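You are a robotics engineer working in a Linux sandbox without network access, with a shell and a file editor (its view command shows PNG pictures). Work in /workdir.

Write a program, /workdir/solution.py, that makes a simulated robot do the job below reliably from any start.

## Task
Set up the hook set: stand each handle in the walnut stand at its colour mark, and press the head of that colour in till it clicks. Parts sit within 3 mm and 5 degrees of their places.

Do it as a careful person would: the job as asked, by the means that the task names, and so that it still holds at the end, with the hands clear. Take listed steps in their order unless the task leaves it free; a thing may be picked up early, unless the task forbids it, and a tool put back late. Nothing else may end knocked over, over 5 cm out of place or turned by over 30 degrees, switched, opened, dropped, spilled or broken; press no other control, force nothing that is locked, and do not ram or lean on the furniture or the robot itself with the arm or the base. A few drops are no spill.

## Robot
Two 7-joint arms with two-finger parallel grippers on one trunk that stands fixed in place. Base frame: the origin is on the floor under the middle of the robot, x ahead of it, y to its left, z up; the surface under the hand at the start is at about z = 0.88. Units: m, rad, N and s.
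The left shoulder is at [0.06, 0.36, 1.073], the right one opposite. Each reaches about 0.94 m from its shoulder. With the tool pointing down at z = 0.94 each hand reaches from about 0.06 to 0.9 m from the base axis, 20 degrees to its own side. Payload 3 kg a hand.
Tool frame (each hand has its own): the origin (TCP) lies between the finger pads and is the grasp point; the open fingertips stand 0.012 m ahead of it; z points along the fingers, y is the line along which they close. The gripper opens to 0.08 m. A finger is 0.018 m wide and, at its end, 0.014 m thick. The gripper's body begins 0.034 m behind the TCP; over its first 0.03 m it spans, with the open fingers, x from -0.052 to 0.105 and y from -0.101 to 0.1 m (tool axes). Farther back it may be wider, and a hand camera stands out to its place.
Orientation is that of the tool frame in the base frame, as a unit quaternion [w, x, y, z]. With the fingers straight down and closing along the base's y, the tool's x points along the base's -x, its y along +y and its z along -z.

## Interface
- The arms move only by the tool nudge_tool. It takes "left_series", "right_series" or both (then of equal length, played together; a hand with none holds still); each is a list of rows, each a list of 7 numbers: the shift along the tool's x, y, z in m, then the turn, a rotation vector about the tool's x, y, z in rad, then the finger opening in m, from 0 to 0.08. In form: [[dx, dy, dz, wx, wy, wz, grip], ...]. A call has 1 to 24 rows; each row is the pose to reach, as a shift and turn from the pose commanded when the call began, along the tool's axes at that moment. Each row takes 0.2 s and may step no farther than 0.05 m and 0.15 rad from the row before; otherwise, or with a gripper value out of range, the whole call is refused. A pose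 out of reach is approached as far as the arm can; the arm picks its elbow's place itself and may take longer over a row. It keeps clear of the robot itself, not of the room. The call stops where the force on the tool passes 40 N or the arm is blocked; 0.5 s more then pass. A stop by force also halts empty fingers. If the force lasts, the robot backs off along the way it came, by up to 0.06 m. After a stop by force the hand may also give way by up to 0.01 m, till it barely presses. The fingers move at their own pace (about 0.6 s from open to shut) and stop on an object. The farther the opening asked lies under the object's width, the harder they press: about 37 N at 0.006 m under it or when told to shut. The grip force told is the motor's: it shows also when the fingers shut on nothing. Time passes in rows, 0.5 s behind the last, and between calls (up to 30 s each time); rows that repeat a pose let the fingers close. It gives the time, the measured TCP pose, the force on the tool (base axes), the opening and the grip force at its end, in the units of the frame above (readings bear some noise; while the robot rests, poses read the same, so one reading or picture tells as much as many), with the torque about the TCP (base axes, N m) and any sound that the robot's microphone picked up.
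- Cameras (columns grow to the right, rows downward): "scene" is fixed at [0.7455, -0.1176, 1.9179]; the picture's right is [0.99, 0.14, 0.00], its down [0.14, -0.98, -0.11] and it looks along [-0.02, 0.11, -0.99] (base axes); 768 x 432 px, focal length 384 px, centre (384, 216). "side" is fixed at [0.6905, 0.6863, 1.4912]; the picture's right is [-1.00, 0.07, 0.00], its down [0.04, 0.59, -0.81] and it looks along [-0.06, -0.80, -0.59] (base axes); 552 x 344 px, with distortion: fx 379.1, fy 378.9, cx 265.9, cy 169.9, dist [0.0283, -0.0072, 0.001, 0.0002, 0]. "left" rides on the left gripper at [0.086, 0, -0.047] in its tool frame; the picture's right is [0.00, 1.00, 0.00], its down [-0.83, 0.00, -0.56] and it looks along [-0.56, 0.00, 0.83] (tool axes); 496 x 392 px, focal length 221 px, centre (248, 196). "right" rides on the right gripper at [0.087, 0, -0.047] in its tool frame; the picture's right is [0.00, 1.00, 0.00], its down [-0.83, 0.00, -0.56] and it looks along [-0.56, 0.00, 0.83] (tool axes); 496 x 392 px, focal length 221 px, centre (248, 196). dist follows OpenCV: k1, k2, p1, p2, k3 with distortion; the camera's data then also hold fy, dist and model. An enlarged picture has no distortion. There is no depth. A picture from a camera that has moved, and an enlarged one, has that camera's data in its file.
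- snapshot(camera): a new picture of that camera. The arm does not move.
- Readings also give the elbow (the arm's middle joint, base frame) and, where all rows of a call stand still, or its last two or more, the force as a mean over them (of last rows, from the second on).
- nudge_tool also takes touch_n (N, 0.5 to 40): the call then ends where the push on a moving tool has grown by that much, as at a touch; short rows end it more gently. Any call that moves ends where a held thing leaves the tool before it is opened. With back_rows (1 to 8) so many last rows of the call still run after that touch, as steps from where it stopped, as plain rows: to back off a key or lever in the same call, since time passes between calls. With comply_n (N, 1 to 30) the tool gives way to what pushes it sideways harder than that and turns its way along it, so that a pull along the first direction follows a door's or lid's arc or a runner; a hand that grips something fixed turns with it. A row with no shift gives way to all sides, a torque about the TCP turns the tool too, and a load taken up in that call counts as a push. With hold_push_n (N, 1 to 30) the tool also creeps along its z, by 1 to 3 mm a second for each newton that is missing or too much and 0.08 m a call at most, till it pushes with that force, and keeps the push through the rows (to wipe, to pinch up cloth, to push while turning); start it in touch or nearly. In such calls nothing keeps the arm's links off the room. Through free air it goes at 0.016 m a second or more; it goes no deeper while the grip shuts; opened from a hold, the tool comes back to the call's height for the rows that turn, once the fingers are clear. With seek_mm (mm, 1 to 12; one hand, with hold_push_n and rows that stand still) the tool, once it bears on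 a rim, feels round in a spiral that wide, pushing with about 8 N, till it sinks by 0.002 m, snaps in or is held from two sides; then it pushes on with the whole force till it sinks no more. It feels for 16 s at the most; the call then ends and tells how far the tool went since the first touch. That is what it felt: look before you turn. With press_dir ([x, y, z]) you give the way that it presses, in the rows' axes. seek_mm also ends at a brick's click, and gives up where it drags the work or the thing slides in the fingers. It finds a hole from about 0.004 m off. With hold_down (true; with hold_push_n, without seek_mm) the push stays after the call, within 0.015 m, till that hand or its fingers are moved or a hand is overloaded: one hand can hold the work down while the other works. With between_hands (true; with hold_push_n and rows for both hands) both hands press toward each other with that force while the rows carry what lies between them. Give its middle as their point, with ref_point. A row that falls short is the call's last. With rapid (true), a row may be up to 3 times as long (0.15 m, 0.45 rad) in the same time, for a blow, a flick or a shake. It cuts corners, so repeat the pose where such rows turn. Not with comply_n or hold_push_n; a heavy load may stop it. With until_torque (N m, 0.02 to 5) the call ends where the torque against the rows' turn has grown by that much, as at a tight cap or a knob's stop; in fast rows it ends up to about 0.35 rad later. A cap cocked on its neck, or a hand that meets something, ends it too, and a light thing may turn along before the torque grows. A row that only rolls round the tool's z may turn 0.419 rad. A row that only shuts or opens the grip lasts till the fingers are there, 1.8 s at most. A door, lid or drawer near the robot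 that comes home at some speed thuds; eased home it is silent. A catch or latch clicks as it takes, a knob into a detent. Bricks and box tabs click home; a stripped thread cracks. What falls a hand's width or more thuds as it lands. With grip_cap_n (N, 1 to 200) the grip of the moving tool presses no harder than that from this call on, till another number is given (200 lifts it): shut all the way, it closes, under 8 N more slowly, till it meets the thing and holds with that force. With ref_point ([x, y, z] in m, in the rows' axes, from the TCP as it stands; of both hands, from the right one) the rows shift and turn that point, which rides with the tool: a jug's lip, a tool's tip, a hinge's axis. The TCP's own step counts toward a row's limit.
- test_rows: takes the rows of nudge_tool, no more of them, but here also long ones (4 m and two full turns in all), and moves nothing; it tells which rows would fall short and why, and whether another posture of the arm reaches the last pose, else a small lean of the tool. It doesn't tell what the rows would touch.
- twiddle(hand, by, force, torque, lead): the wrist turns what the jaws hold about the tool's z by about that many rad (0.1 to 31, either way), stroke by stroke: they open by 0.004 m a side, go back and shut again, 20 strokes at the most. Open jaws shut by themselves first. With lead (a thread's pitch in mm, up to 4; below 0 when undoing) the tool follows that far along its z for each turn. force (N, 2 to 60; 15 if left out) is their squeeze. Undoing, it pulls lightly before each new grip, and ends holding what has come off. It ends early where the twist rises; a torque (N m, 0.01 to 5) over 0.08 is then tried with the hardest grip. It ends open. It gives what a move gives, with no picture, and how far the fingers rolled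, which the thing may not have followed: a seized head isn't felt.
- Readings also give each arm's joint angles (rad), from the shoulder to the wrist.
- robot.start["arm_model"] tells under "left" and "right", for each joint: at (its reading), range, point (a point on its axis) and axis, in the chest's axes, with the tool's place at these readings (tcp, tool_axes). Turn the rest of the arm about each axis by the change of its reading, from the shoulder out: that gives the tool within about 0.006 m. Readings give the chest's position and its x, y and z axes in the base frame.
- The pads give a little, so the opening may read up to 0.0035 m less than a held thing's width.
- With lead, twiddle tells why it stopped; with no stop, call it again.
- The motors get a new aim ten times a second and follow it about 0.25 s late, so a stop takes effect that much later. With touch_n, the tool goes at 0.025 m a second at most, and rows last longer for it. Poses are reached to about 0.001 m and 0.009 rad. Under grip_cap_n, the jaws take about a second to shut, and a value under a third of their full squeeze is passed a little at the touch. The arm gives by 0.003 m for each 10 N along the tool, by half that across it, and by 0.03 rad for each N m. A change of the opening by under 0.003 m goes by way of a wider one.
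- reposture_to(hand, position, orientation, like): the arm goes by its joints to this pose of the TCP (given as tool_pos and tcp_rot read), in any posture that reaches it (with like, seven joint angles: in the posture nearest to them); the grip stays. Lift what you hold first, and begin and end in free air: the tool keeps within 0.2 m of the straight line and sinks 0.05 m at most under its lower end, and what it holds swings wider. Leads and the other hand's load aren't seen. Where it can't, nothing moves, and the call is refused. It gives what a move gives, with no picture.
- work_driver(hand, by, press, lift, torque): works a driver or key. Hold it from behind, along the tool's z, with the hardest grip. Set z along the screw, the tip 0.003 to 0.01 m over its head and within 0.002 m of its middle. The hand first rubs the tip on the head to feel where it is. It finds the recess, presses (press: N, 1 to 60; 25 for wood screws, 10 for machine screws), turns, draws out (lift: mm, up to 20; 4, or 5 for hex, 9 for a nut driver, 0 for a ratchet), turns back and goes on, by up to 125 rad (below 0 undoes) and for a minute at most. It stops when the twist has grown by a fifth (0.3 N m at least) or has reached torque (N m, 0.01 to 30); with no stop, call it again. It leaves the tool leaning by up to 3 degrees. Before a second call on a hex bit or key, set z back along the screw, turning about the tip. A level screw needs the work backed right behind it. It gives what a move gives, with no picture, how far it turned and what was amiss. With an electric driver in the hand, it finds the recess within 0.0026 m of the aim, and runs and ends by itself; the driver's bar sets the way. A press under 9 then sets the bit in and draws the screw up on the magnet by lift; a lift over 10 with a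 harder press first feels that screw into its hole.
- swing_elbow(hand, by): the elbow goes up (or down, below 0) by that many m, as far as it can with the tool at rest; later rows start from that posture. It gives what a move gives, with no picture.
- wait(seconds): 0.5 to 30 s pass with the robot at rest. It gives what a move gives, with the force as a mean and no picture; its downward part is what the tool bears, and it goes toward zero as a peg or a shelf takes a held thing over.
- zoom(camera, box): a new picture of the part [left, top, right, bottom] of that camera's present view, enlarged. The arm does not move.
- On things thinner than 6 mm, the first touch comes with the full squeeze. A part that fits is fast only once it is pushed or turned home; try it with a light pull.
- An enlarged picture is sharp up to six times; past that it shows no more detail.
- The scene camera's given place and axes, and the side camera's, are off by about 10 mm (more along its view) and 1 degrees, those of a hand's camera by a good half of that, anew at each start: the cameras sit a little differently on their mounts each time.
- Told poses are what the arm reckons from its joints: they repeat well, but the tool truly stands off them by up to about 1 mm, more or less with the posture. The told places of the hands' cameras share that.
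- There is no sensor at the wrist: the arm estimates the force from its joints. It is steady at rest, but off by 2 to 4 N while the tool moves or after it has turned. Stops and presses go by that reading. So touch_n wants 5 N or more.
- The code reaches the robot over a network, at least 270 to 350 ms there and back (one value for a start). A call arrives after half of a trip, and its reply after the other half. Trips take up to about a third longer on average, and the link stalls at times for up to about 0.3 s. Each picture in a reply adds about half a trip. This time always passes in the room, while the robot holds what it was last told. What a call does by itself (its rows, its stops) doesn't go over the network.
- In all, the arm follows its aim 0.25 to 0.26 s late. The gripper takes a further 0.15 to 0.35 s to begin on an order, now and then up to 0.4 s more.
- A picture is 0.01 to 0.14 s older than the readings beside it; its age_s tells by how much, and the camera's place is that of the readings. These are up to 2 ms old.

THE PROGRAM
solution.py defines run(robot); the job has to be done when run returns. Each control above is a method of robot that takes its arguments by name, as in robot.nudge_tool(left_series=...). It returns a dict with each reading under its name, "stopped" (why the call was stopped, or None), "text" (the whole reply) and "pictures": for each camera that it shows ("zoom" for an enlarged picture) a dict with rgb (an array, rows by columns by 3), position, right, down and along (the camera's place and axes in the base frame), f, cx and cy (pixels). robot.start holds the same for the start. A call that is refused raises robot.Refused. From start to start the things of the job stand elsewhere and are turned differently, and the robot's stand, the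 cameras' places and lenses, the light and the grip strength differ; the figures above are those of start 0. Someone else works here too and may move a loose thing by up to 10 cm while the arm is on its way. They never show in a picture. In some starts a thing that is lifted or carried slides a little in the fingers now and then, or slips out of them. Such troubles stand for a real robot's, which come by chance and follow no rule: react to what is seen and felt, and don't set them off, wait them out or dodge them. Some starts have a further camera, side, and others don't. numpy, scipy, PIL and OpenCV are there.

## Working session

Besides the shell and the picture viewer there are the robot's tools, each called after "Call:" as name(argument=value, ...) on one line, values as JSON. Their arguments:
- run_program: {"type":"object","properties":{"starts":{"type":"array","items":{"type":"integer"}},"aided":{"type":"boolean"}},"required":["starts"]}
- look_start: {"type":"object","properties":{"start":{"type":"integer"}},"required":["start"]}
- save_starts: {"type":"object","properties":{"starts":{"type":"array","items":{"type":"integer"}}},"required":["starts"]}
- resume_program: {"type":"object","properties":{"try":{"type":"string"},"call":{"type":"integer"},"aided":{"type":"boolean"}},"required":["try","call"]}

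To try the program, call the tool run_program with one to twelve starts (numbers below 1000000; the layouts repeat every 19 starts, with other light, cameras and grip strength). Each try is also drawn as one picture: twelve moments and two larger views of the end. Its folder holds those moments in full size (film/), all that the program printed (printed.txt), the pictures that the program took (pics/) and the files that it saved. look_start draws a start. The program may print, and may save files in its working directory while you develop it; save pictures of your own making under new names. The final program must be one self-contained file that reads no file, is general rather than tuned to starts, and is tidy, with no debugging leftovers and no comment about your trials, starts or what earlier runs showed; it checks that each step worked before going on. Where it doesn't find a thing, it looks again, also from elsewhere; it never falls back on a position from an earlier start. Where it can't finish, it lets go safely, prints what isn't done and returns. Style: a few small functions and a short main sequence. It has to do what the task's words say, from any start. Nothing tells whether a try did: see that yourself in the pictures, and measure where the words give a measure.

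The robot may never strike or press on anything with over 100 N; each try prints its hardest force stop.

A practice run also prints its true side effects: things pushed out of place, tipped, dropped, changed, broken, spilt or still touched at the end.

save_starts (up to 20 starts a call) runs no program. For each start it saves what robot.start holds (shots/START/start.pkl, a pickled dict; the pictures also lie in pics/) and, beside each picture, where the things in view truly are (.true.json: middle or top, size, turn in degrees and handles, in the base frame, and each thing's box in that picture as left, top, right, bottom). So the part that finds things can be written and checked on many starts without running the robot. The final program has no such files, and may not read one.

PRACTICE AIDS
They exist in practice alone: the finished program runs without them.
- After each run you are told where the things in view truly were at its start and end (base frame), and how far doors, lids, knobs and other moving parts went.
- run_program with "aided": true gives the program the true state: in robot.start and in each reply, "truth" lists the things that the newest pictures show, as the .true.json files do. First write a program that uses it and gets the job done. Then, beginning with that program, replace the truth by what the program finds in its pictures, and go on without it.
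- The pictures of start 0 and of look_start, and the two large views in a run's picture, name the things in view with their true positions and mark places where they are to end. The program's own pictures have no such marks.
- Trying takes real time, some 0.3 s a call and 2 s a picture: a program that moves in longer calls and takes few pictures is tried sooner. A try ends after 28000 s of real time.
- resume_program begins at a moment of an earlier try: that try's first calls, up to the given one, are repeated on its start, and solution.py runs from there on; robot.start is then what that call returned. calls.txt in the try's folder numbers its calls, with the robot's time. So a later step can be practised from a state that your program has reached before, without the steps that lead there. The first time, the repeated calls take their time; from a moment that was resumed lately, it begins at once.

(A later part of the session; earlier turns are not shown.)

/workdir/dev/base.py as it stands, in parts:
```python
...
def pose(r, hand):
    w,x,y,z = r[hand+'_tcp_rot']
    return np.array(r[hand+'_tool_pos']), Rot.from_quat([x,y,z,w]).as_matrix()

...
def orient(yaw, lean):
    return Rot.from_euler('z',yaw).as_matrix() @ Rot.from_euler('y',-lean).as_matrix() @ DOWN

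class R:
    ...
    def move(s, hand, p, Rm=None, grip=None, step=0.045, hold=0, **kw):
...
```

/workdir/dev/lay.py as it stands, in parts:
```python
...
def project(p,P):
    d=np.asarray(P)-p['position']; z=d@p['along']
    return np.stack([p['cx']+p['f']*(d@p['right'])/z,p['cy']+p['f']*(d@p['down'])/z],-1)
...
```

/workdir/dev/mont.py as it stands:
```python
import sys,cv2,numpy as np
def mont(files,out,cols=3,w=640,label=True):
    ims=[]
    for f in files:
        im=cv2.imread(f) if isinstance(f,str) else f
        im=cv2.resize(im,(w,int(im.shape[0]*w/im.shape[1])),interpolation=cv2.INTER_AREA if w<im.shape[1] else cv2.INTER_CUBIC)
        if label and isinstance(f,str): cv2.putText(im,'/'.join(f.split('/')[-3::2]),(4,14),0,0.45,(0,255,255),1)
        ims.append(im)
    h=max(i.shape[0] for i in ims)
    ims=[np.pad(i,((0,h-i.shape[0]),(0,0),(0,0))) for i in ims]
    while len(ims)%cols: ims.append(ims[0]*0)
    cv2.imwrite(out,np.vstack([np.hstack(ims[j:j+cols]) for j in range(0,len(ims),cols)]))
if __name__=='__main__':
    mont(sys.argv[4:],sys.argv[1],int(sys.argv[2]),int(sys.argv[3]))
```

View /tmp/a.png

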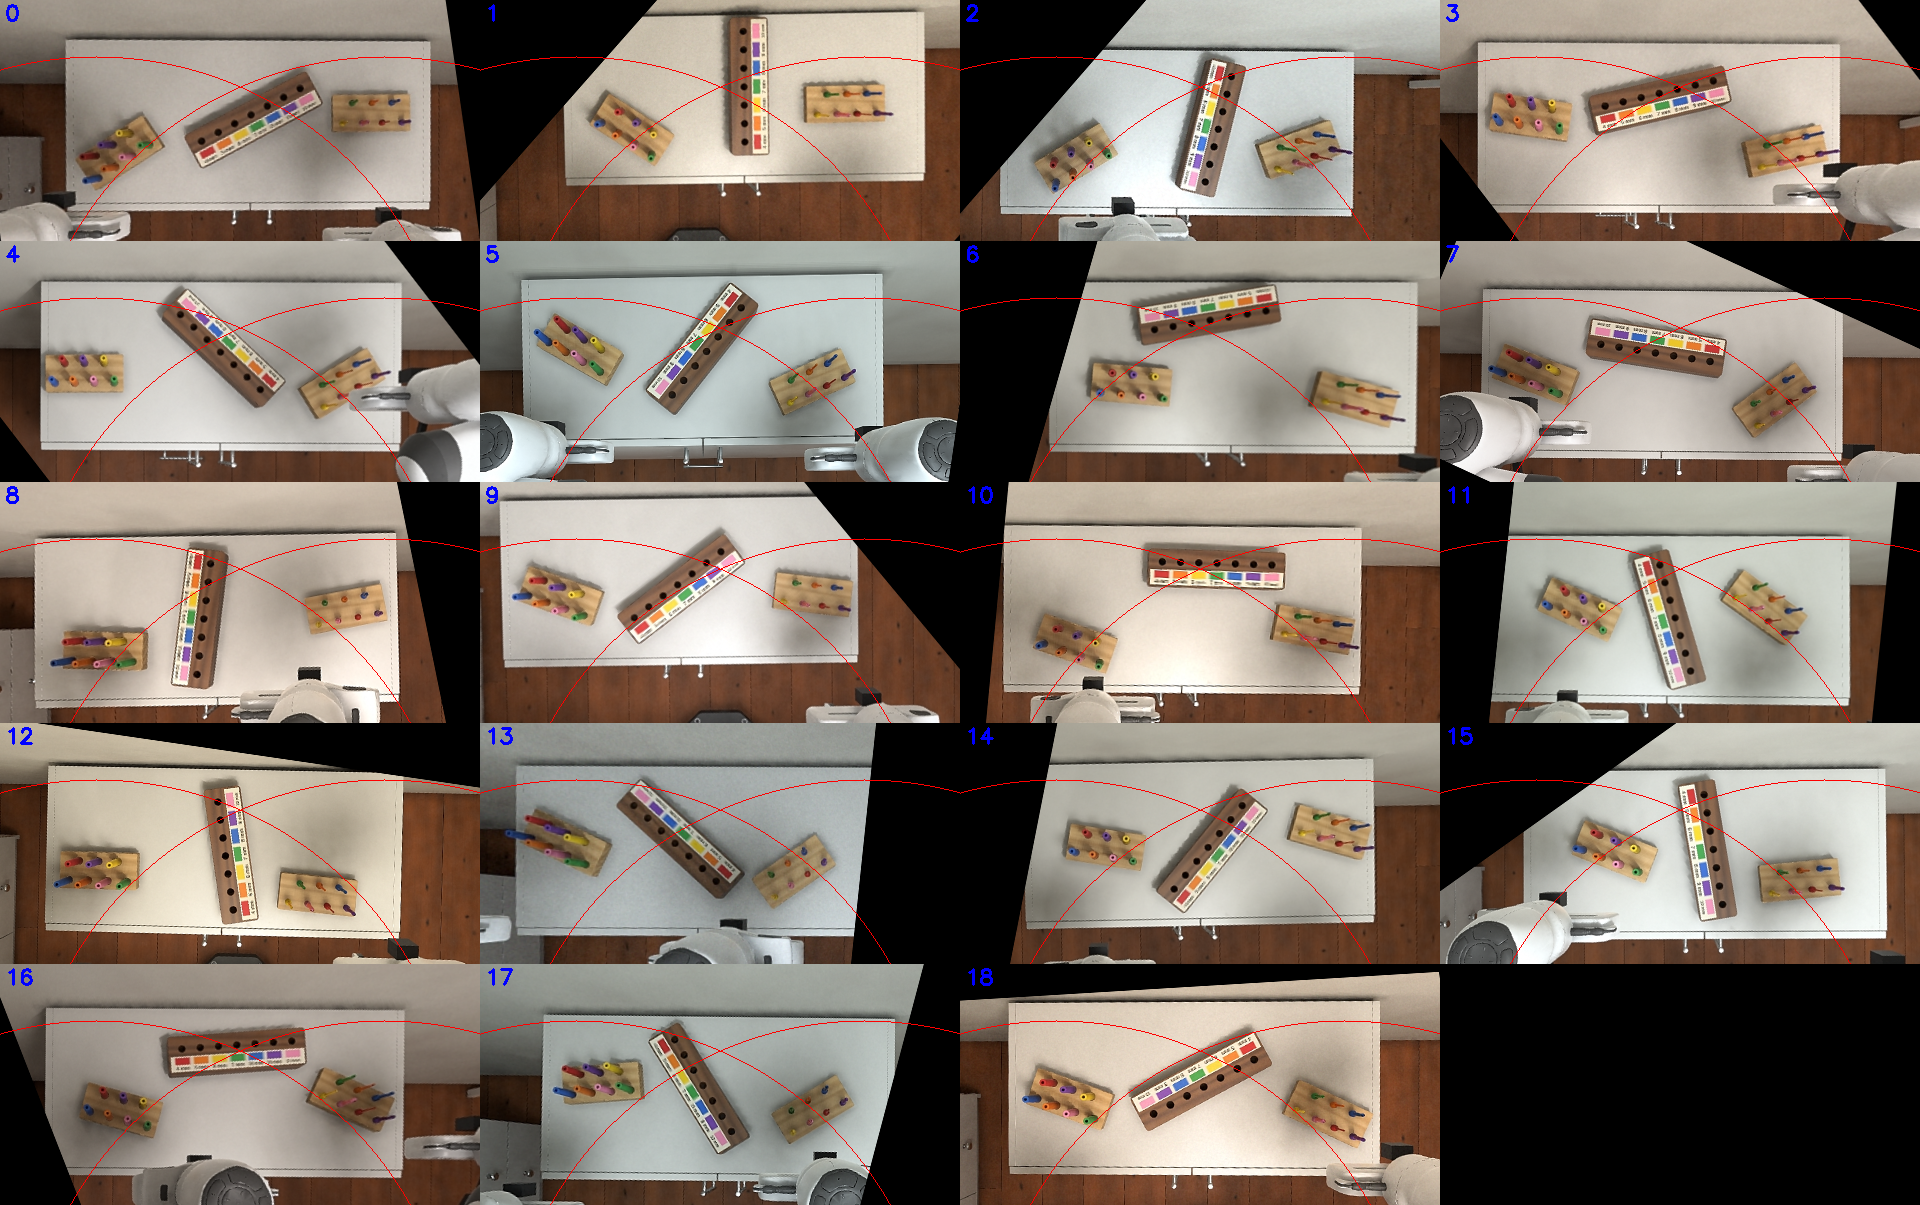

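Call:
run_program(starts=[0], aided=true)

```text
start 0: the program ran to its end; ended at 33 s after 19 calls; force stops 3, the hardest at 40 N; side effects: none; picture: runs/003_start0/film.png
truly, at the start (base frame, m): walnut hook stand middle [0.792, -0.062, 0.902], turned -62.0 degrees; hook handle middle [0.707, 0.315, 0.932], turned -57.0 degrees; hook handle middle [0.68, 0.268, 0.932], turned -57.0 degrees; hook handle middle [0.76, 0.234, 0.932], turned -57.0 degrees; hook handle middle [0.733, 0.188, 0.932], turned -57.0 degrees; hook handle middle [0.654, 0.308, 0.932], turned -57.0 degrees; hook handle middle [0.734, 0.274, 0.932], turned -57.0 degrees; hook handle middle [0.707, 0.228, 0.932], turned -57.0 degrees; hook head middle [0.786, -0.371, 0.933], turned -89.0 degrees; hook head middle [0.834, -0.346, 0.933], turned -89.0 degrees; hook head middle [0.785, -0.275, 0.933], turned -89.0 degrees; hook head middle [0.833, -0.298, 0.933], turned -89.0 degrees; hook head middle [0.834, -0.394, 0.933], turned -89.0 degrees; hook head middle [0.787, -0.419, 0.933], turned -89.0 degrees; hook head middle [0.785, -0.323, 0.933], turned -89.0 degrees; handle block middle [0.714, 0.261, 0.895], turned -57.0 degrees
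truly, at the end (base frame, m): walnut hook stand middle [0.853, -0.031, 0.902], turned -61.0 degrees; hook handle middle [0.707, 0.315, 0.932], turned -57.0 degrees; hook handle middle [0.68, 0.268, 0.932], turned -57.0 degrees; hook handle middle [0.76, 0.234, 0.932], turned -57.0 degrees; hook handle middle [0.733, 0.188, 0.932], turned -57.0 degrees; hook handle middle [0.654, 0.308, 0.932], turned -57.0 degrees; hook handle middle [0.734, 0.274, 0.932], turned -57.0 degrees; hook handle middle [0.707, 0.228, 0.932], turned -57.0 degrees; hook head middle [0.786, -0.371, 0.933], turned -89.0 degrees; hook head middle [0.834, -0.346, 0.933], turned -89.0 degrees; hook head middle [0.785, -0.275, 0.933], turned -89.0 degrees; hook head middle [0.833, -0.298, 0.933], turned -89.0 degrees; hook head middle [0.834, -0.394, 0.933], turned -89.0 degrees; hook head middle [0.787, -0.419, 0.933], turned -89.0 degrees; hook head middle [0.785, -0.323, 0.933], turned -89.0 degrees; handle block middle [0.714, 0.261, 0.895], turned -57.0 degrees
]
chest position: [-0.0, -0.0001, 1.073]
chest axes: [[1.0, 0.0, 0.0], [0.0, 1.0, 0.0], [0.0, 0.0, 1.0]]
left t 9.8 at [0.7    0.16   1.0998] err [0.  0.1 0. ] [0. 0. 0.] F [0.3, 0.8, -1.4] gap 0.0302 0.2 stop None pics []
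right t 18.1 at [ 0.7156 -0.1022  0.9093] err [ 0.6  0.8 -0.7] [ 0.13 -0.08  0.03] F [1.5, -2.9, 4.2] gap 0.0 27.5 stop None pics []
right t 20.6 at [ 0.74   -0.0897  0.9105] err [-1.5 -0.8  0.5] [-0.17  0.07  0.07] F [-2.6, -3.1, -0.7] gap 0.0 27.7 stop None pics []
right t 22.2 at [ 0.7468 -0.0863  0.9119] err [-3.5 -2.1  1.9] [ 0.17 -0.07 -0.07] F [-0.3, 0.6, 0.6] gap 0.0 28.1 stop stopped in row 4 (right hand): the force on the tool changed by as much as was asked; the commanded pose now lies on the row's line, as far along as the tool got pics []
right t 24.0 at [ 0.7554 -0.0821  0.9123] err [-3.8 -2.6  2.3] [0. 0. 0.] F [-0.4, 1.1, -0.1] gap 0.0 28.1 stop stopped in row 4 (right hand): the force on the tool changed by as much as was asked; the commanded pose now lies on the row's line, as far along as the tool got pics []
right t 25.4 at [ 0.7579 -0.0817  0.9127] err [-10.1  -6.8   2.7] [0.1  0.02 0.04] F [-0.3, -1.6, 0.2] gap 0.014 0.1 stop stopped in row 3 (right hand): the force on the tool passed its limit at 40 N (the readings are from after the stop); the commanded pose is now the measured one pics []
right t 27.0 at [ 0.7648 -0.0758  0.913 ] err [-12.   -5.6   3. ] [0. 0. 0.] F [-0.2, 0.0, 0.4] gap 0.0 0.0 stop stopped in row 4 (right hand): the force on the tool passed its limit at 40 N (the readings are from after the stop); the commanded pose is now the measured one pics []
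right t 28.4 at [ 0.7674 -0.0751  0.9128] err [-18.2  -9.6   2.8] [0. 0. 0.] F [-0.2, 0.8, -0.6] gap 0.0 0.0 stop stopped in row 3 (right hand): the force on the tool changed by as much as was asked; the commanded pose now lies on the row's line, as far along as the tool got pics []
right t 30.7 at [ 0.7855 -0.0659  0.9131] err [-9.  -5.1  3.1] [-0.04 -0.01  0.1 ] F [-0.2, -0.2, 0.7] gap 0.0 0.2 stop stopped in row 7 (right hand): the force on the tool passed its limit at 40 N (the readings are from after the stop); the commanded pose is now the measured one pics []
right t 32.8 at [ 0.7989 -0.0608  0.9145] err [-4.4 -4.7  4.5] [-0.06 -0.01 -0.15] F [-0.7, -0.4, -0.7] gap 0.0 0.1 stop stopped in row 6 (right hand): the force on the tool changed by as much as was asked; the commanded pose now lies on the row's line, as far along as the tool got pics []
```

```bash
cd /workdir && P=runs/003_start0/pics; ls $P | grep png; grep -E "joint|refused|time" runs/003_start0/printed.txt | cut -c1-150; python3 dev/mont.py /tmp/a.png 3 620 $P/004_right.png $P/005_left.png $P/006_zoom.png $P/007_side.png $P/008_scene.png $P/019_right.png
```

```text
000_left.png
000_right.png
000_scene.png
000_side.png
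005_right.png
006_left.png
007_zoom.png
008_side.png
009_scene.png
023_right.png
time: 4.0
left_joint angles: [-0.035, 0.131, 0.307, 2.077, -0.935, 0.276, -2.061]
right_joint angles: [0.096, -0.105, 0.033, 1.85, 0.003, 1.396, 0.129]
time: 7.2
left_joint angles: [-0.035, 0.131, 0.307, 2.077, -0.934, 0.276, -2.061]
right_joint angles: [-0.442, 0.426, 0.475, 1.923, 1.576, 1.581, 0.838][ WARN:0@0.019] global loadsave.cpp:275 findDecoder imread_('runs/003_start0/pics/004_right.png'): can't open/read file: check file path/integrity
Traceback (most recent call last):
  File "/workdir/dev/mont.py", line 14, in <module>
    mont(sys.argv[4:],sys.argv[1],int(sys.argv[2]),int(sys.argv[3]))
    ~~~~^^^^^^^^^^^^^^^^^^^^^^^^^^^^^^^^^^^^^^^^^^^^^^^^^^^^^^^^^^^^
  File "/workdir/dev/mont.py", line 6, in mont
    im=cv2.resize(im,(w,int(im.shape[0]*w/im.shape[1])),interpolation=cv2.INTER_AREA if w<im.shape[1] else cv2.INTER_CUBIC)
                            ^^^^^^^^
AttributeError: 'NoneType' object has no attribute 'shape'
```

View /tmp/a.png

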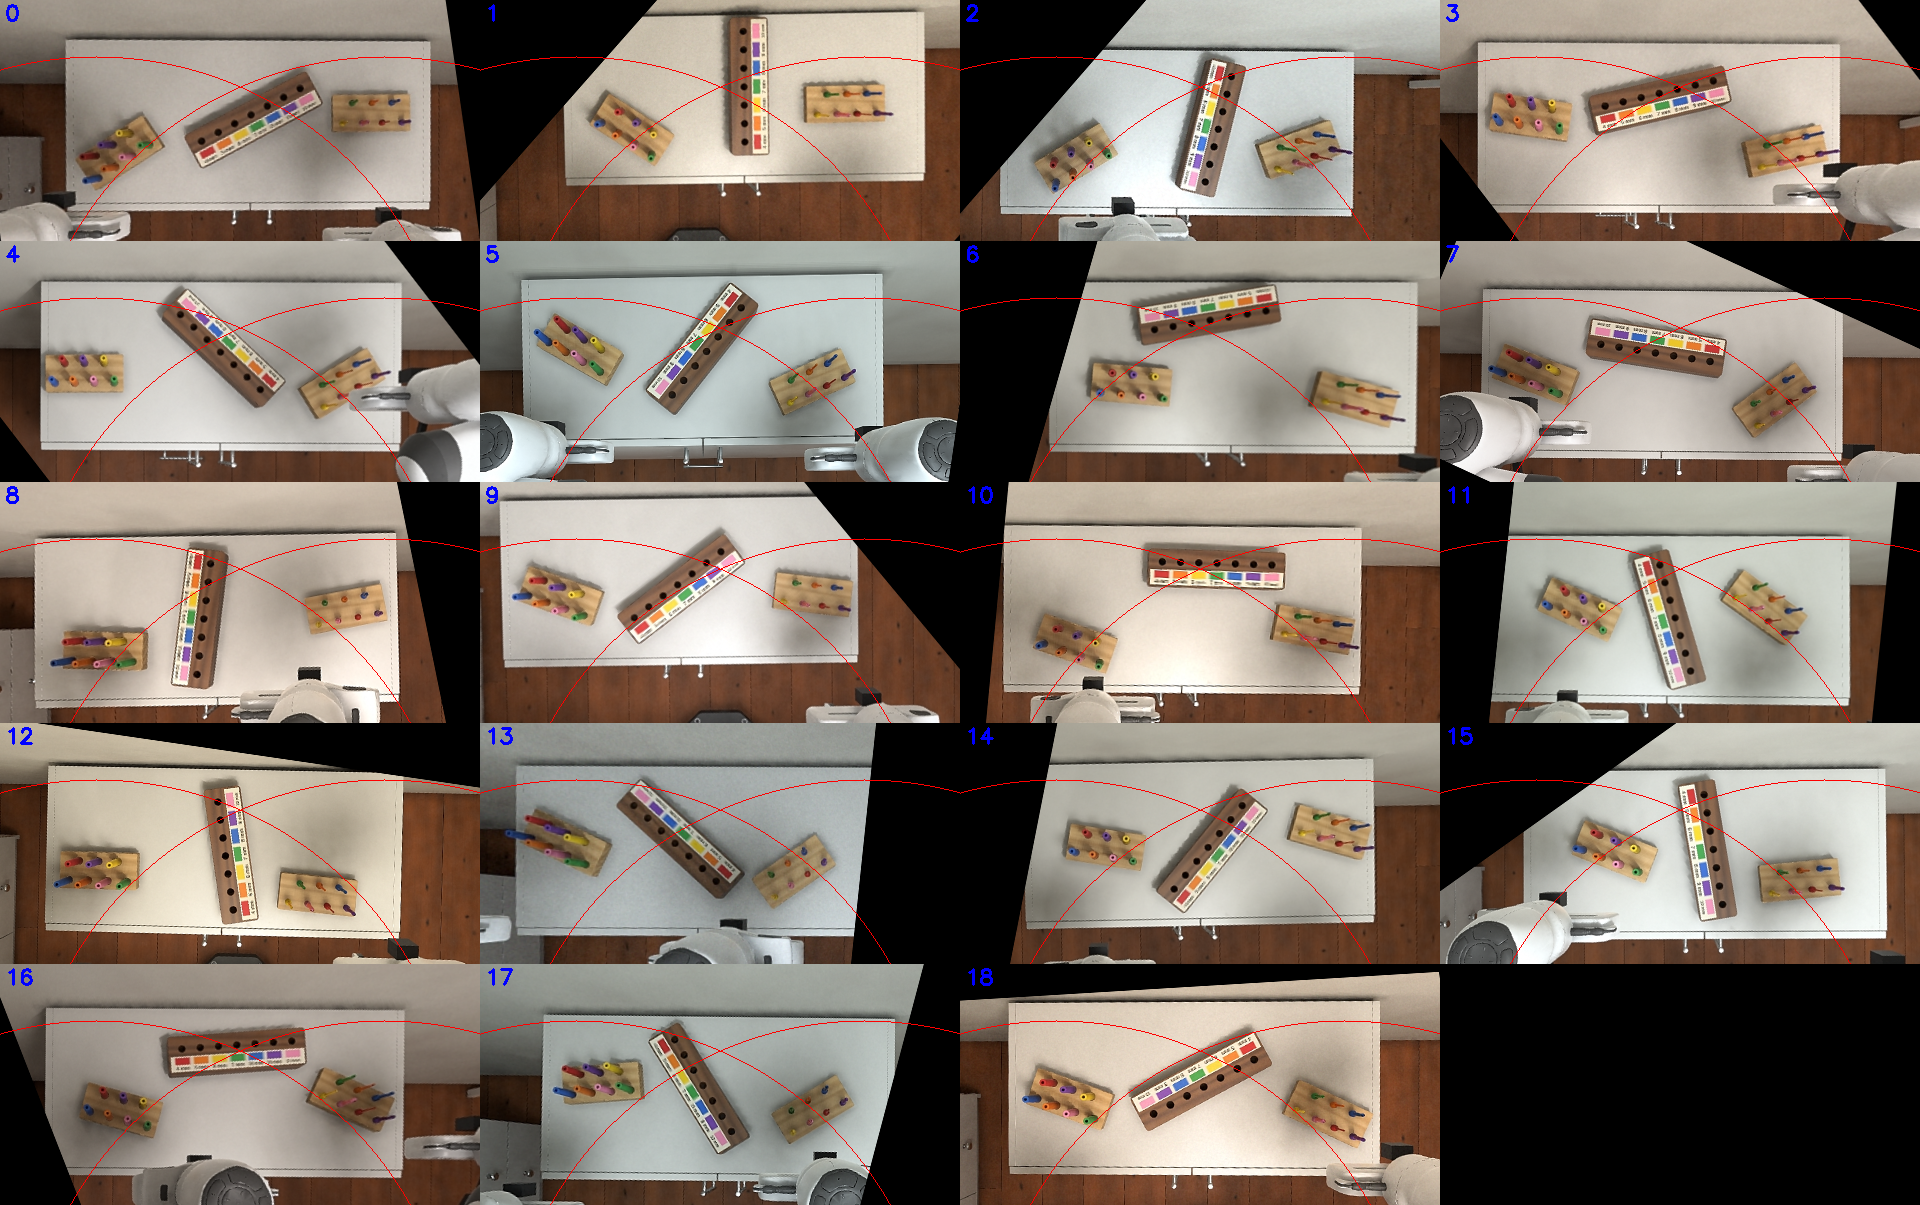

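```bash
cd /workdir && P=runs/003_start0/pics; rm /tmp/a.png; python3 dev/mont.py /tmp/a.png 3 620 $P/005_right.png $P/006_left.png $P/007_zoom.png $P/008_side.png $P/009_scene.png $P/023_right.png
```

```text
(no output)
```

View /tmp/a.png

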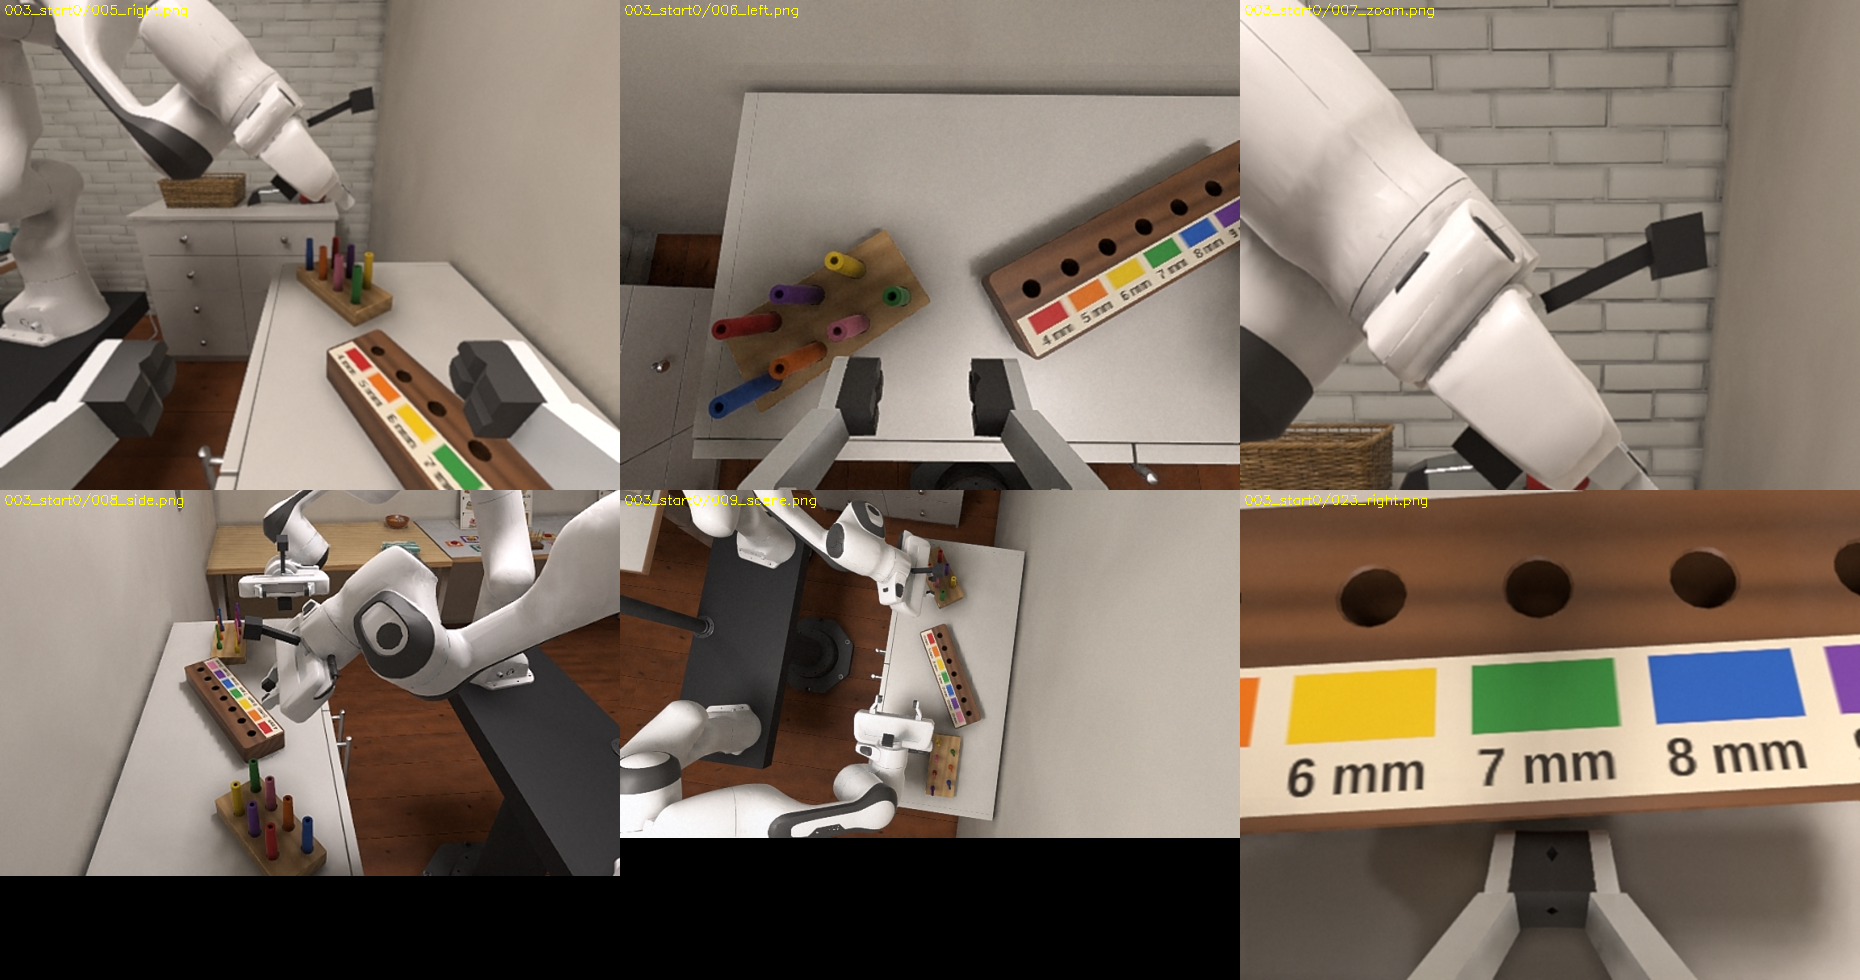

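```bash
cd /workdir && cat >> dev/base.py <<'EOF'
def up(yaw,lean): return orient(yaw,lean)@Rot.from_euler('z',np.pi).as_matrix()
def quat(Rm):
    x,y,z,w=Rot.from_matrix(Rm).as_quat(); return [float(w),float(x),float(y),float(z)]
def tr(x,name): return [t for t in x['truth'] if t['name']==name]
def repo(r,hand,p,o,**kw):
    r.last=r.robot.reposture_to(hand=hand,position=[float(v) for v in p],orientation=quat(o),**kw); print('repo',hand,r.last[hand+'_joint angles'])
def pad(): print('.'*3000)
EOF
cat dev/base.py > solution.py; cat >> solution.py <<'EOF'
def run(robot):
    r=R(robot)
    # hand outline
    repo(r,'left',[0.68,0.16,1.12],up(0,0.0))
    repo(r,'right',[0.68,-0.14,1.12],up(np.pi/2,np.pi/2+0.596))
    r.move('left',None,grip=0.02,hold=3)
    robot.zoom(camera='right',box=[168,130,328,290])
    repo(r,'left',[0.68,0.16,1.12],up(np.pi/2,0.0))
    robot.zoom(camera='right',box=[148,130,348,290])
    repo(r,'left',[0.62,0.36,1.2],up(0,0.3))
    # head widths (pink at 0.785,-0.323)
    for yaw in (0,np.pi/2):
        repo(r,'right',[0.785,-0.323,1.03],up(yaw,0.0))
        for d in (-0.004,0.004,0.012,0.022,0.030):
            r.move('right',[0.785,-0.323,0.976-d],up(yaw,0),grip=0.03,hold=2)
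            r.move('right',None,grip=0.0)
            print('   WIDTH',yaw,d,r.last['right_finger_gap'])
            r.move('right',None,grip=0.03)
        r.move('right',[0.785,-0.323,1.03])
    # top press
    repo(r,'right',[0.78,-0.068,1.0],up(0.4,0.6))
    r.move('right',[0.78,-0.068,0.945],grip=0.03)
    r.move('right',[0.78,-0.068,0.925],step=0.002,touch_n=6)
    p,o=pose(r.last,'right')
    for dz in (0.002,0.004,0.006):
        r.move('right',p-[0,0,dz],o,hold=2)
        p=p-[0.02,0,0]
        r.move('right',p-[0,0,dz],o,step=0.004,hold=2)
        print('   STAND',[(t['centre'],t['yaw'],t['tilt']) for t in tr(r.last,'walnut hook stand')])
    r.move('right',p+[0,0,0.05],o)
    x=robot.snapshot(camera='right')
    print('   STAND',[(t['centre'],t['yaw'],t['tilt']) for t in tr(x,'walnut hook stand')])
    pad()
EOF
```

```text
(no output)
```

Call:
run_program(starts=[0], aided=true)

```text
start 0: the program crashed; ended at 6 s after 2 calls; force stops 0; side effects: none; picture: runs/004_start0/film.png
truly, at the start (base frame, m): walnut hook stand middle [0.792, -0.062, 0.902], turned -62.0 degrees; hook handle middle [0.707, 0.315, 0.932], turned -57.0 degrees; hook handle middle [0.68, 0.268, 0.932], turned -57.0 degrees; hook handle middle [0.76, 0.234, 0.932], turned -57.0 degrees; hook handle middle [0.733, 0.188, 0.932], turned -57.0 degrees; hook handle middle [0.654, 0.308, 0.932], turned -57.0 degrees; hook handle middle [0.734, 0.274, 0.932], turned -57.0 degrees; hook handle middle [0.707, 0.228, 0.932], turned -57.0 degrees; hook head middle [0.786, -0.371, 0.933], turned -89.0 degrees; hook head middle [0.834, -0.346, 0.933], turned -89.0 degrees; hook head middle [0.785, -0.275, 0.933], turned -89.0 degrees; hook head middle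 [0.833, -0.298, 0.933], turned -89.0 degrees; hook head middle [0.834, -0.394, 0.933], turned -89.0 degrees; hook head middle [0.787, -0.419, 0.933], turned -89.0 degrees; hook head middle [0.785, -0.323, 0.933], turned -89.0 degrees; handle block middle [0.714, 0.261, 0.895], turned -57.0 degrees
truly, at the end (base frame, m): walnut hook stand middle [0.792, -0.062, 0.902], turned -62.0 degrees; hook handle middle [0.707, 0.315, 0.932], turned -57.0 degrees; hook handle middle [0.68, 0.268, 0.932], turned -57.0 degrees; hook handle middle [0.76, 0.234, 0.932], turned -57.0 degrees; hook handle middle [0.733, 0.188, 0.932], turned -57.0 degrees; hook handle middle [0.654, 0.308, 0.932], turned -57.0 degrees; hook handle middle [0.734, 0.274, 0.932], turned -57.0 degrees; hook handle middle [0.707, 0.228, 0.932], turned -57.0 degrees; hook head middle [0.786, -0.371, 0.933], turned -89.0 degrees; hook head middle [0.834, -0.346, 0.933], turned -89.0 degrees; hook head middle [0.785, -0.275, 0.933], turned -89.0 degrees; hook head middle [0.833, -0.298, 0.933], turned -89.0 degrees; hook head middle [0.834, -0.394, 0.933], turned -89.0 degrees; hook head middle [0.787, -0.419, 0.933], turned -89.0 degrees; hook head middle [0.785, -0.323, 0.933], turned -89.0 degrees; handle block middle [0.714, 0.261, 0.895], turned -57.0 degrees
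repo left [-0.08, 0.326, 0.466, 1.546, -0.152, 1.307, -2.737]
Traceback (most recent call last):
  File "solution.py", line 39, in run
    repo(r,'right',[0.68,-0.14,1.12],up(np.pi/2,np.pi/2+0.596))
    ~~~~^^^^^^^^^^^^^^^^^^^^^^^^^^^^^^^^^^^^^^^^^^^^^^^^^^^^^^^
  File "solution.py", line 33, in repo
    r.last=r.robot.reposture_to(hand=hand,position=[float(v) for v in p],orientation=quat(o),**kw); print('repo',hand,r.last[hand+'_joint angles'])
           ~~~~~~~~~~~~~~~~~~~~^^^^^^^^^^^^^^^^^^^^^^^^^^^^^^^^^^^^^^^^^^^^^^^^^^^^^^^^^^^^^^^^^^^
Refused: it found no way there; nothing moved
```

```bash
cd /workdir && D=$(ls -d runs/*|tail -1); grep -E "WIDTH|repo" $D/printed.txt; tail -16 $D/printed.txt | head -15 | cut -c1-220; rm /tmp/a.png; python3 dev/mont.py /tmp/a.png 2 744 $D/pics/*zoom.png; cat $D/pics/*zoom.json
```

```text
repo left [-0.08, 0.326, 0.466, 1.546, -0.152, 1.307, -2.737]
    repo(r,'right',[0.68,-0.14,1.12],up(np.pi/2,np.pi/2+0.596))
  File "solution.py", line 33, in repo
    r.last=r.robot.reposture_to(hand=hand,position=[float(v) for v in p],orientation=quat(o),**kw); print('repo',hand,r.last[hand+'_joint angles'])
  File "<frozen runpy>", line 203, in _run_module_as_main
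  File "<frozen runpy>", line 88, in _run_code
  File "solution.py", line 39, in run
    repo(r,'right',[0.68,-0.14,1.12],up(np.pi/2,np.pi/2+0.596))
    ~~~~^^^^^^^^^^^^^^^^^^^^^^^^^^^^^^^^^^^^^^^^^^^^^^^^^^^^^^^
  File "solution.py", line 33, in repo
    r.last=r.robot.reposture_to(hand=hand,position=[float(v) for v in p],orientation=quat(o),**kw); print('repo',hand,r.last[hand+'_joint angles'])
           ~~~~~~~~~~~~~~~~~~~~^^^^^^^^^^^^^^^^^^^^^^^^^^^^^^^^^^^^^^^^^^^^^^^^^^^^^^^^^^^^^^^^^^^
           ~~~~~~~~~~~~^^
    raise Refused(got["refused"])[ WARN:0@0.012] global loadsave.cpp:275 findDecoder imread_('runs/004_start0/pics/*zoom.png'): can't open/read file: check file path/integrity
Traceback (most recent call last):
  File "/workdir/dev/mont.py", line 14, in <module>
    mont(sys.argv[4:],sys.argv[1],int(sys.argv[2]),int(sys.argv[3]))
    ~~~~^^^^^^^^^^^^^^^^^^^^^^^^^^^^^^^^^^^^^^^^^^^^^^^^^^^^^^^^^^^^
  File "/workdir/dev/mont.py", line 6, in mont
    im=cv2.resize(im,(w,int(im.shape[0]*w/im.shape[1])),interpolation=cv2.INTER_AREA if w<im.shape[1] else cv2.INTER_CUBIC)
                            ^^^^^^^^
AttributeError: 'NoneType' object has no attribute 'shape'
cat: 'runs/004_start0/pics/*zoom.json': No such file or directory
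```

View /tmp/a.png

```text
The path /tmp/a.png does not exist. Please provide a valid path.
```

```bash
cd /workdir && sed -i "s/\[0.68,-0.14,1.12\],up(np.pi\/2,np.pi\/2+0.596)/[0.68,-0.14,1.09],up(np.pi\/2,np.pi\/2+0.2)/; s/box=\[168,130,328,290\]/box=[168,30,328,160]/; s/box=\[148,130,348,290\]/box=[168,30,328,160]/" solution.py
```

```text
(no output)
```

Call:
run_program(starts=[0], aided=true)

```text
start 0: the program ran to its end; ended at 103 s after 52 calls; force stops 0; side effects: none; picture: runs/005_start0/film.png
truly, at the start (base frame, m): walnut hook stand middle [0.792, -0.062, 0.902], turned -62.0 degrees; hook handle middle [0.707, 0.315, 0.932], turned -57.0 degrees; hook handle middle [0.68, 0.268, 0.932], turned -57.0 degrees; hook handle middle [0.76, 0.234, 0.932], turned -57.0 degrees; hook handle middle [0.733, 0.188, 0.932], turned -57.0 degrees; hook handle middle [0.654, 0.308, 0.932], turned -57.0 degrees; hook handle middle [0.734, 0.274, 0.932], turned -57.0 degrees; hook handle middle [0.707, 0.228, 0.932], turned -57.0 degrees; hook head middle [0.786, -0.371, 0.933], turned -89.0 degrees; hook head middle [0.834, -0.346, 0.933], turned -89.0 degrees; hook head middle [0.785, -0.275, 0.933], turned -89.0 degrees; hook head middle [0.833, -0.298, 0.933], turned -89.0 degrees; hook head middle [0.834, -0.394, 0.933], turned -89.0 degrees; hook head middle [0.787, -0.419, 0.933], turned -89.0 degrees; hook head middle [0.785, -0.323, 0.933], turned -89.0 degrees; handle block middle [0.714, 0.261, 0.895], turned -57.0 degrees
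truly, at the end (base frame, m): walnut hook stand middle [0.779, -0.037, 0.902], turned -61.0 degrees; hook handle middle [0.707, 0.315, 0.932], turned -57.0 degrees; hook handle middle [0.68, 0.268, 0.932], turned -57.0 degrees; hook handle middle [0.76, 0.234, 0.932], turned -57.0 degrees; hook handle middle [0.733, 0.188, 0.932], turned -57.0 degrees; hook handle middle [0.654, 0.308, 0.932], turned -57.0 degrees; hook handle middle [0.734, 0.274, 0.932], turned -57.0 degrees; hook handle middle [0.707, 0.228, 0.932], turned -57.0 degrees; hook head middle [0.786, -0.371, 0.933], turned -89.0 degrees; hook head middle [0.833, -0.346, 0.933], turned -89.0 degrees; hook head middle [0.784, -0.275, 0.933], turned -89.0 degrees; hook head middle [0.833, -0.298, 0.933], turned -89.0 degrees; hook head middle [0.834, -0.394, 0.933], turned -89.0 degrees; hook head middle [0.786, -0.419, 0.933], turned -89.0 degrees; hook head middle [0.785, -0.323, 0.933], turned -79.0 degrees; head block middle [0.809, -0.347, 0.892], turned -89.0 degrees
................................................................................................................................................................................................................................................................................................................................................................................................................................................................................................................................................................................................................................................................................................................................................................................................................................................................................................................................................................................................................................................................................................................................................................................................................................................................................................................................................................................................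...................................................................................................................................................................................................................................................................................................................................................................................................................................................................................................................................................................................................................................................................................................................................................................................................................................................................................................................................................................................................................................................................................................................................................................................................
```

```bash
cd /workdir && D=$(ls -d runs/*|tail -1); grep -E "WIDTH|repo" $D/printed.txt; tail -16 $D/printed.txt | head -15 | cut -c1-220; python3 dev/mont.py /tmp/a.png 2 744 $D/pics/*zoom.png; cat $D/pics/*zoom.json
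```

```text
repo left [-0.08, 0.326, 0.466, 1.546, -0.152, 1.307, -2.737]
repo right [-0.508, 0.576, 0.618, 1.84, 1.503, 1.466, 0.808]
repo left [0.613, 0.314, -0.354, 1.545, 0.112, 1.302, -1.325]
repo left [1.676, -0.99, -1.131, 1.953, -1.054, 1.463, -2.477]
repo right [-0.26, 0.649, 0.443, 1.295, -0.281, 1.257, -2.951]
   WIDTH 0 -0.004 0.0081
   WIDTH 0 0.004 0.0087
   WIDTH 0 0.012 0.0092
   WIDTH 0 0.022 0.0092
   WIDTH 0 0.03 0.0092
repo right [0.51, 0.707, -0.672, 1.288, 0.44, 1.288, 1.408]
   WIDTH 1.5707963267948966 -0.004 0.0081
   WIDTH 1.5707963267948966 0.004 0.0087
   WIDTH 1.5707963267948966 0.012 0.0092
   WIDTH 1.5707963267948966 0.022 0.0092
   WIDTH 1.5707963267948966 0.03 0.0092
repo right [0.115, 0.579, 0.293, 1.681, -0.372, 0.316, -2.913]
right t 78.5 at [ 0.7855 -0.3232  1.03  ] err [ 0.5 -0.2  0. ] [-0.    0.   -0.08] F [1.0, -2.8, 5.4] gap 0.0302 0.1 stop None pics []
repo right [0.115, 0.579, 0.293, 1.681, -0.372, 0.316, -2.913]
right t 86.6 at [ 0.78   -0.0677  0.9457] err [0.  0.3 0.7] [ 0.06 -0.1  -0.11] F [-1.8, 3.9, -4.0] gap 0.0302 0.0 stop None pics []
right t 88.8 at [ 0.7801 -0.0679  0.9394] err [ 0.1  0.1 14.4] [-0.02  0.11  0.01] F [0.8, -1.5, -0.2] gap 0.0302 0.2 stop stopped in row 7 (right hand): the force on the tool changed by as much as was asked; the command
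right t 90.3 at [ 0.7801 -0.0679  0.9394] err [0. 0. 2.] [ 0.02 -0.11 -0.01] F [0.4, -1.5, 2.6] gap 0.0302 0.1 stop None pics []
right t 92.8 at [ 0.761  -0.0672  0.9391] err [0.9 0.7 1.7] [ 0.3  -0.05 -0.15] F [2.8, -1.7, 6.8] gap 0.0302 0.9 stop None pics []
   STAND [([0.792, -0.062, 0.902], -62.0, 0)]
right t 94.3 at [ 0.7606 -0.0673  0.939 ] err [0.5 0.6 3.6] [ 0.24 -0.29 -0.2 ] F [4.8, -0.6, 12.6] gap 0.0302 0.1 stop None pics []
right t 96.8 at [ 0.7422 -0.0732  0.9382] err [ 2.1 -5.3  2.8] [ 0.41 -0.03 -0.12] F [8.9, -8.1, 15.4] gap 0.0291 0.0 stop None pics []
   STAND [([0.787, -0.064, 0.909], -62.0, 12)]
right t 98.3 at [ 0.7428 -0.0726  0.9383] err [ 2.7 -4.7  4.9] [ 0.11 -0.05 -0.35] F [10.7, -14.0, 22.6] gap 0.0283 0.0 stop None pics []
right t 100.7 at [ 0.7149 -0.0578  0.9335] err [-5.2 10.1  0.1] [0.97 0.05 0.78] F [0.2, -1.4, 23.9] gap 0.0302 0.0 stop None pics []
   STAND [([0.761, -0.047, 0.922], -61.0, 35)]
right t 102.2 at [ 0.7192 -0.0686  0.9748] err [ -0.9  -0.7 -14.6] [-1.78  0.6   0.22] F [1.4, -0.6, 1.0] gap 0.0302 0.1 stop None pics []
   STAND [([0.779, -0.037, 0.902], -61.0, 0)]
{"position": [0.6793, -0.2032, 1.1655], "right": [1.0, 0.001, 0.0019], "down": [0.0021, -0.3874, -0.9219], "along": [-0.0003, 0.9219, -0.3874], "f": 665.5, "cx": 248.0, "cy": 500.6, "age_s": 0.04}{"position": [0.6792, -0.2038, 1.1656], "right": [1.0, 0.001, 0.0015], "down": [0.0018, -0.3875, -0.9219], "along": [-0.0002, 0.9219, -0.3875], "f": 665.5, "cx": 248.0, "cy": 500.6, "age_s": 0.022}
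```

View /tmp/a.png

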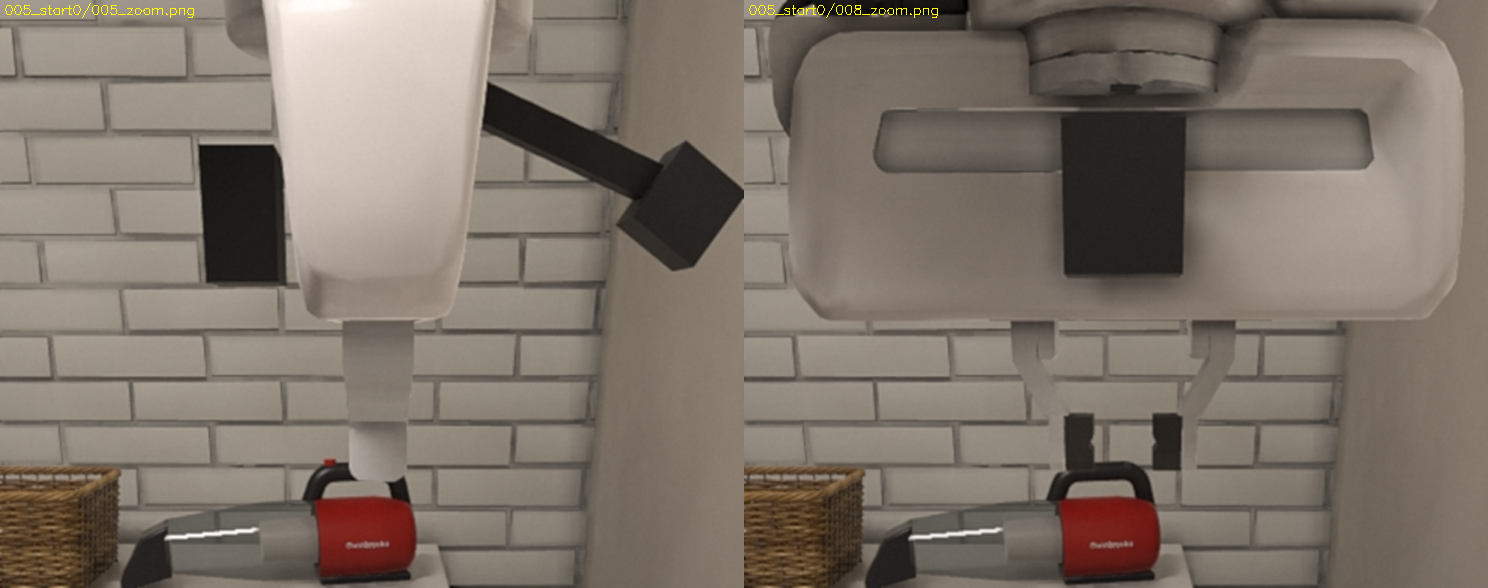

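```bash
cd /workdir && sed -i "s/def pad(): print('.'\*3000)/def pad(): print(' '*3000)/" dev/base.py && cat > dev/pic.py <<'EOF'
import json,numpy as np,cv2
def load(f):
    p={k:(np.array(v) if isinstance(v,list) else v) for k,v in json.load(open(f[:-4]+'.json')).items()}
    p['rgb']=cv2.imread(f)[...,::-1].copy(); return p
def ray(p,u,v): return p['along']+(u-p['cx'])/p['f']*p['right']+(v-p['cy'])/p['f']*p['down']
def hit(p,u,v,axis,val):
    d=ray(p,u,v); return p['position']+d*(val-p['position'][axis])/d[axis]
EOF
cat > /tmp/t.py <<'EOF'
import sys; sys.path.insert(0,'/workdir/dev')
from pic import *; from lay import project
np.set_printoptions(precision=1,suppress=True,linewidth=200)
p=load('runs/005_start0/pics/005_zoom.png')
q=load('runs/005_start0/pics/008_zoom.png')
tip=hit(q,(1122-744)/1.5,469/1.5,1,0.151); print('tip',tip*1000)
o=np.array([hit(p,378/1.5,450/1.5,1,0.14)[0],0.16,tip[2]+0.012])
for n,u,v,y in [('box lo',206,283,-.018),('box hi',199,145,-.018),('cam a',617,226,.015),('cam b',674,271,.015),('cam b2',693,267,-.015),('cam c',745,190,-.015),('cam d',685,141,-.015),('stalk lo',483,130,0),('stalk lo2',640,200,0),('palm l',308,316,-.085),('palm r',452,316,-.085),('palm up',268,30,-.09)]:
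    print(n,(hit(p,u/1.5,v/1.5,1,0.16+y)-o)*1000)
for n,u,v,y in [('fing base',1012,360,-.01),('fing mid',1046,420,-.01),('pad top',1094,413,-.009),('tip out',1050,468,-.009),('palm corner',825,318,-.018),('palm c2',793,285,-.018),('box',1066,275,-.052)]:
    print(n,(hit(q,(u-744)/1.5,v/1.5,1,0.16+y)-[tip[0],0.16,o[2]])*1000)
p=load('runs/002_start0/pics/003_zoom.png')
hsv=cv2.cvtColor(p['rgb'],cv2.COLOR_RGB2HSV)
n,l,st,c=cv2.connectedComponentsWithStats((hsv[...,2]<45).astype(np.uint8))
H=np.array([hit(p,*(c[i]+.5),2,0.924) for i in range(1,n) if 250<st[i,4]<500 and 280<c[i,0]<480]); print(H*1000,np.linalg.norm(np.diff(H,axis=0),axis=1)*1000)
u=H[-1]-H[0]; u/=np.linalg.norm(u); v=np.cross([0,0,1],u); c=H.mean(0)
B,A=np.meshgrid(np.arange(.04,-.08,-.00025),np.arange(-.18,.18,.00025),indexing='ij')
uv=project(p,c+A[...,None]*u+B[...,None]*v).astype(np.float32)-.5
im=cv2.remap(p['rgb'][...,::-1].copy(),uv[...,0],uv[...,1],cv2.INTER_CUBIC); cv2.imwrite('/tmp/a.png',im)
from scipy.signal import find_peaks
def edges(prof,co):
    g=np.linalg.norm(np.gradient(cv2.GaussianBlur(prof[None].astype(np.float32),(0,0),1)[0],axis=0),axis=1); i,_=find_peaks(g,height=4,prominence=3); return co[i]*1000
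print('along holes',edges(im[156:164].mean(0),A[0])); print('along marks',edges(im[270:290].mean(0),A[0])); print('across',edges(im[:,716:724].mean(1),B[:,0]))
EOF
python3 /tmp/t.py
```

```text
tip [ 681.   151.  1121.9]
box lo [-54.1 -18.   45.5]
box hi [-53.9 -18.   82.9]
cam a [80.3 15.  64.5]
cam b [101.1  15.   50.9]
cam b2 [ 98.8 -15.   50.5]
cam c [112.  -15.   71.8]
cam d [ 92.1 -15.   84.7]
stalk lo [32.5 -0.  89.8]
stalk lo2 [83.7 -0.  70.6]
palm l [-18.3 -85.   35.2]
palm r [ 18.5 -85.   35.3]
palm up [-25.8 -90.   94.9]
fing base [-36.5 -10.   23. ]
fing mid [-25.7 -10.    4.1]
pad top [-9.5 -9.   6.3]
tip out [-24.8  -9.  -11.7]
palm corner [-94.6 -18.   35.5]
palm c2 [-103.6  -18.    45. ]
box [-16.2 -52.   46.4]
[[ 747.9   87.4  924. ]
 [ 769.1   48.2  924. ]
 [ 790.1    8.9  924. ]
 [ 811.1  -30.3  924. ]
 [ 832.1  -69.5  924. ]
 [ 853.1 -108.7  924. ]
 [ 874.  -147.7  924. ]] [44.6 44.5 44.5 44.5 44.4 44.3]
along holes [-167.2 -166.  -142.5 -137.  -124.7  -98.2  -80.   -53.5  -50.5  -35.5   -9.     9.    36.    53.3   80.    97.8  124.3  141.8  166.3]
along marks [-167.  -164.  -162.5 -152.  -116.2 -107.   -71.   -62.   -26.5  -17.7   17.8   26.8   62.3   70.8  107.3  115.3  151.3  161.5  166.3]
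across [ 31.7  30.7   9.   -8.8 -17.3 -18.8 -21.3 -39.  -40.3 -43.5 -44.8 -46.5 -51.5 -54.  -55.5 -58.3 -60. ]
```

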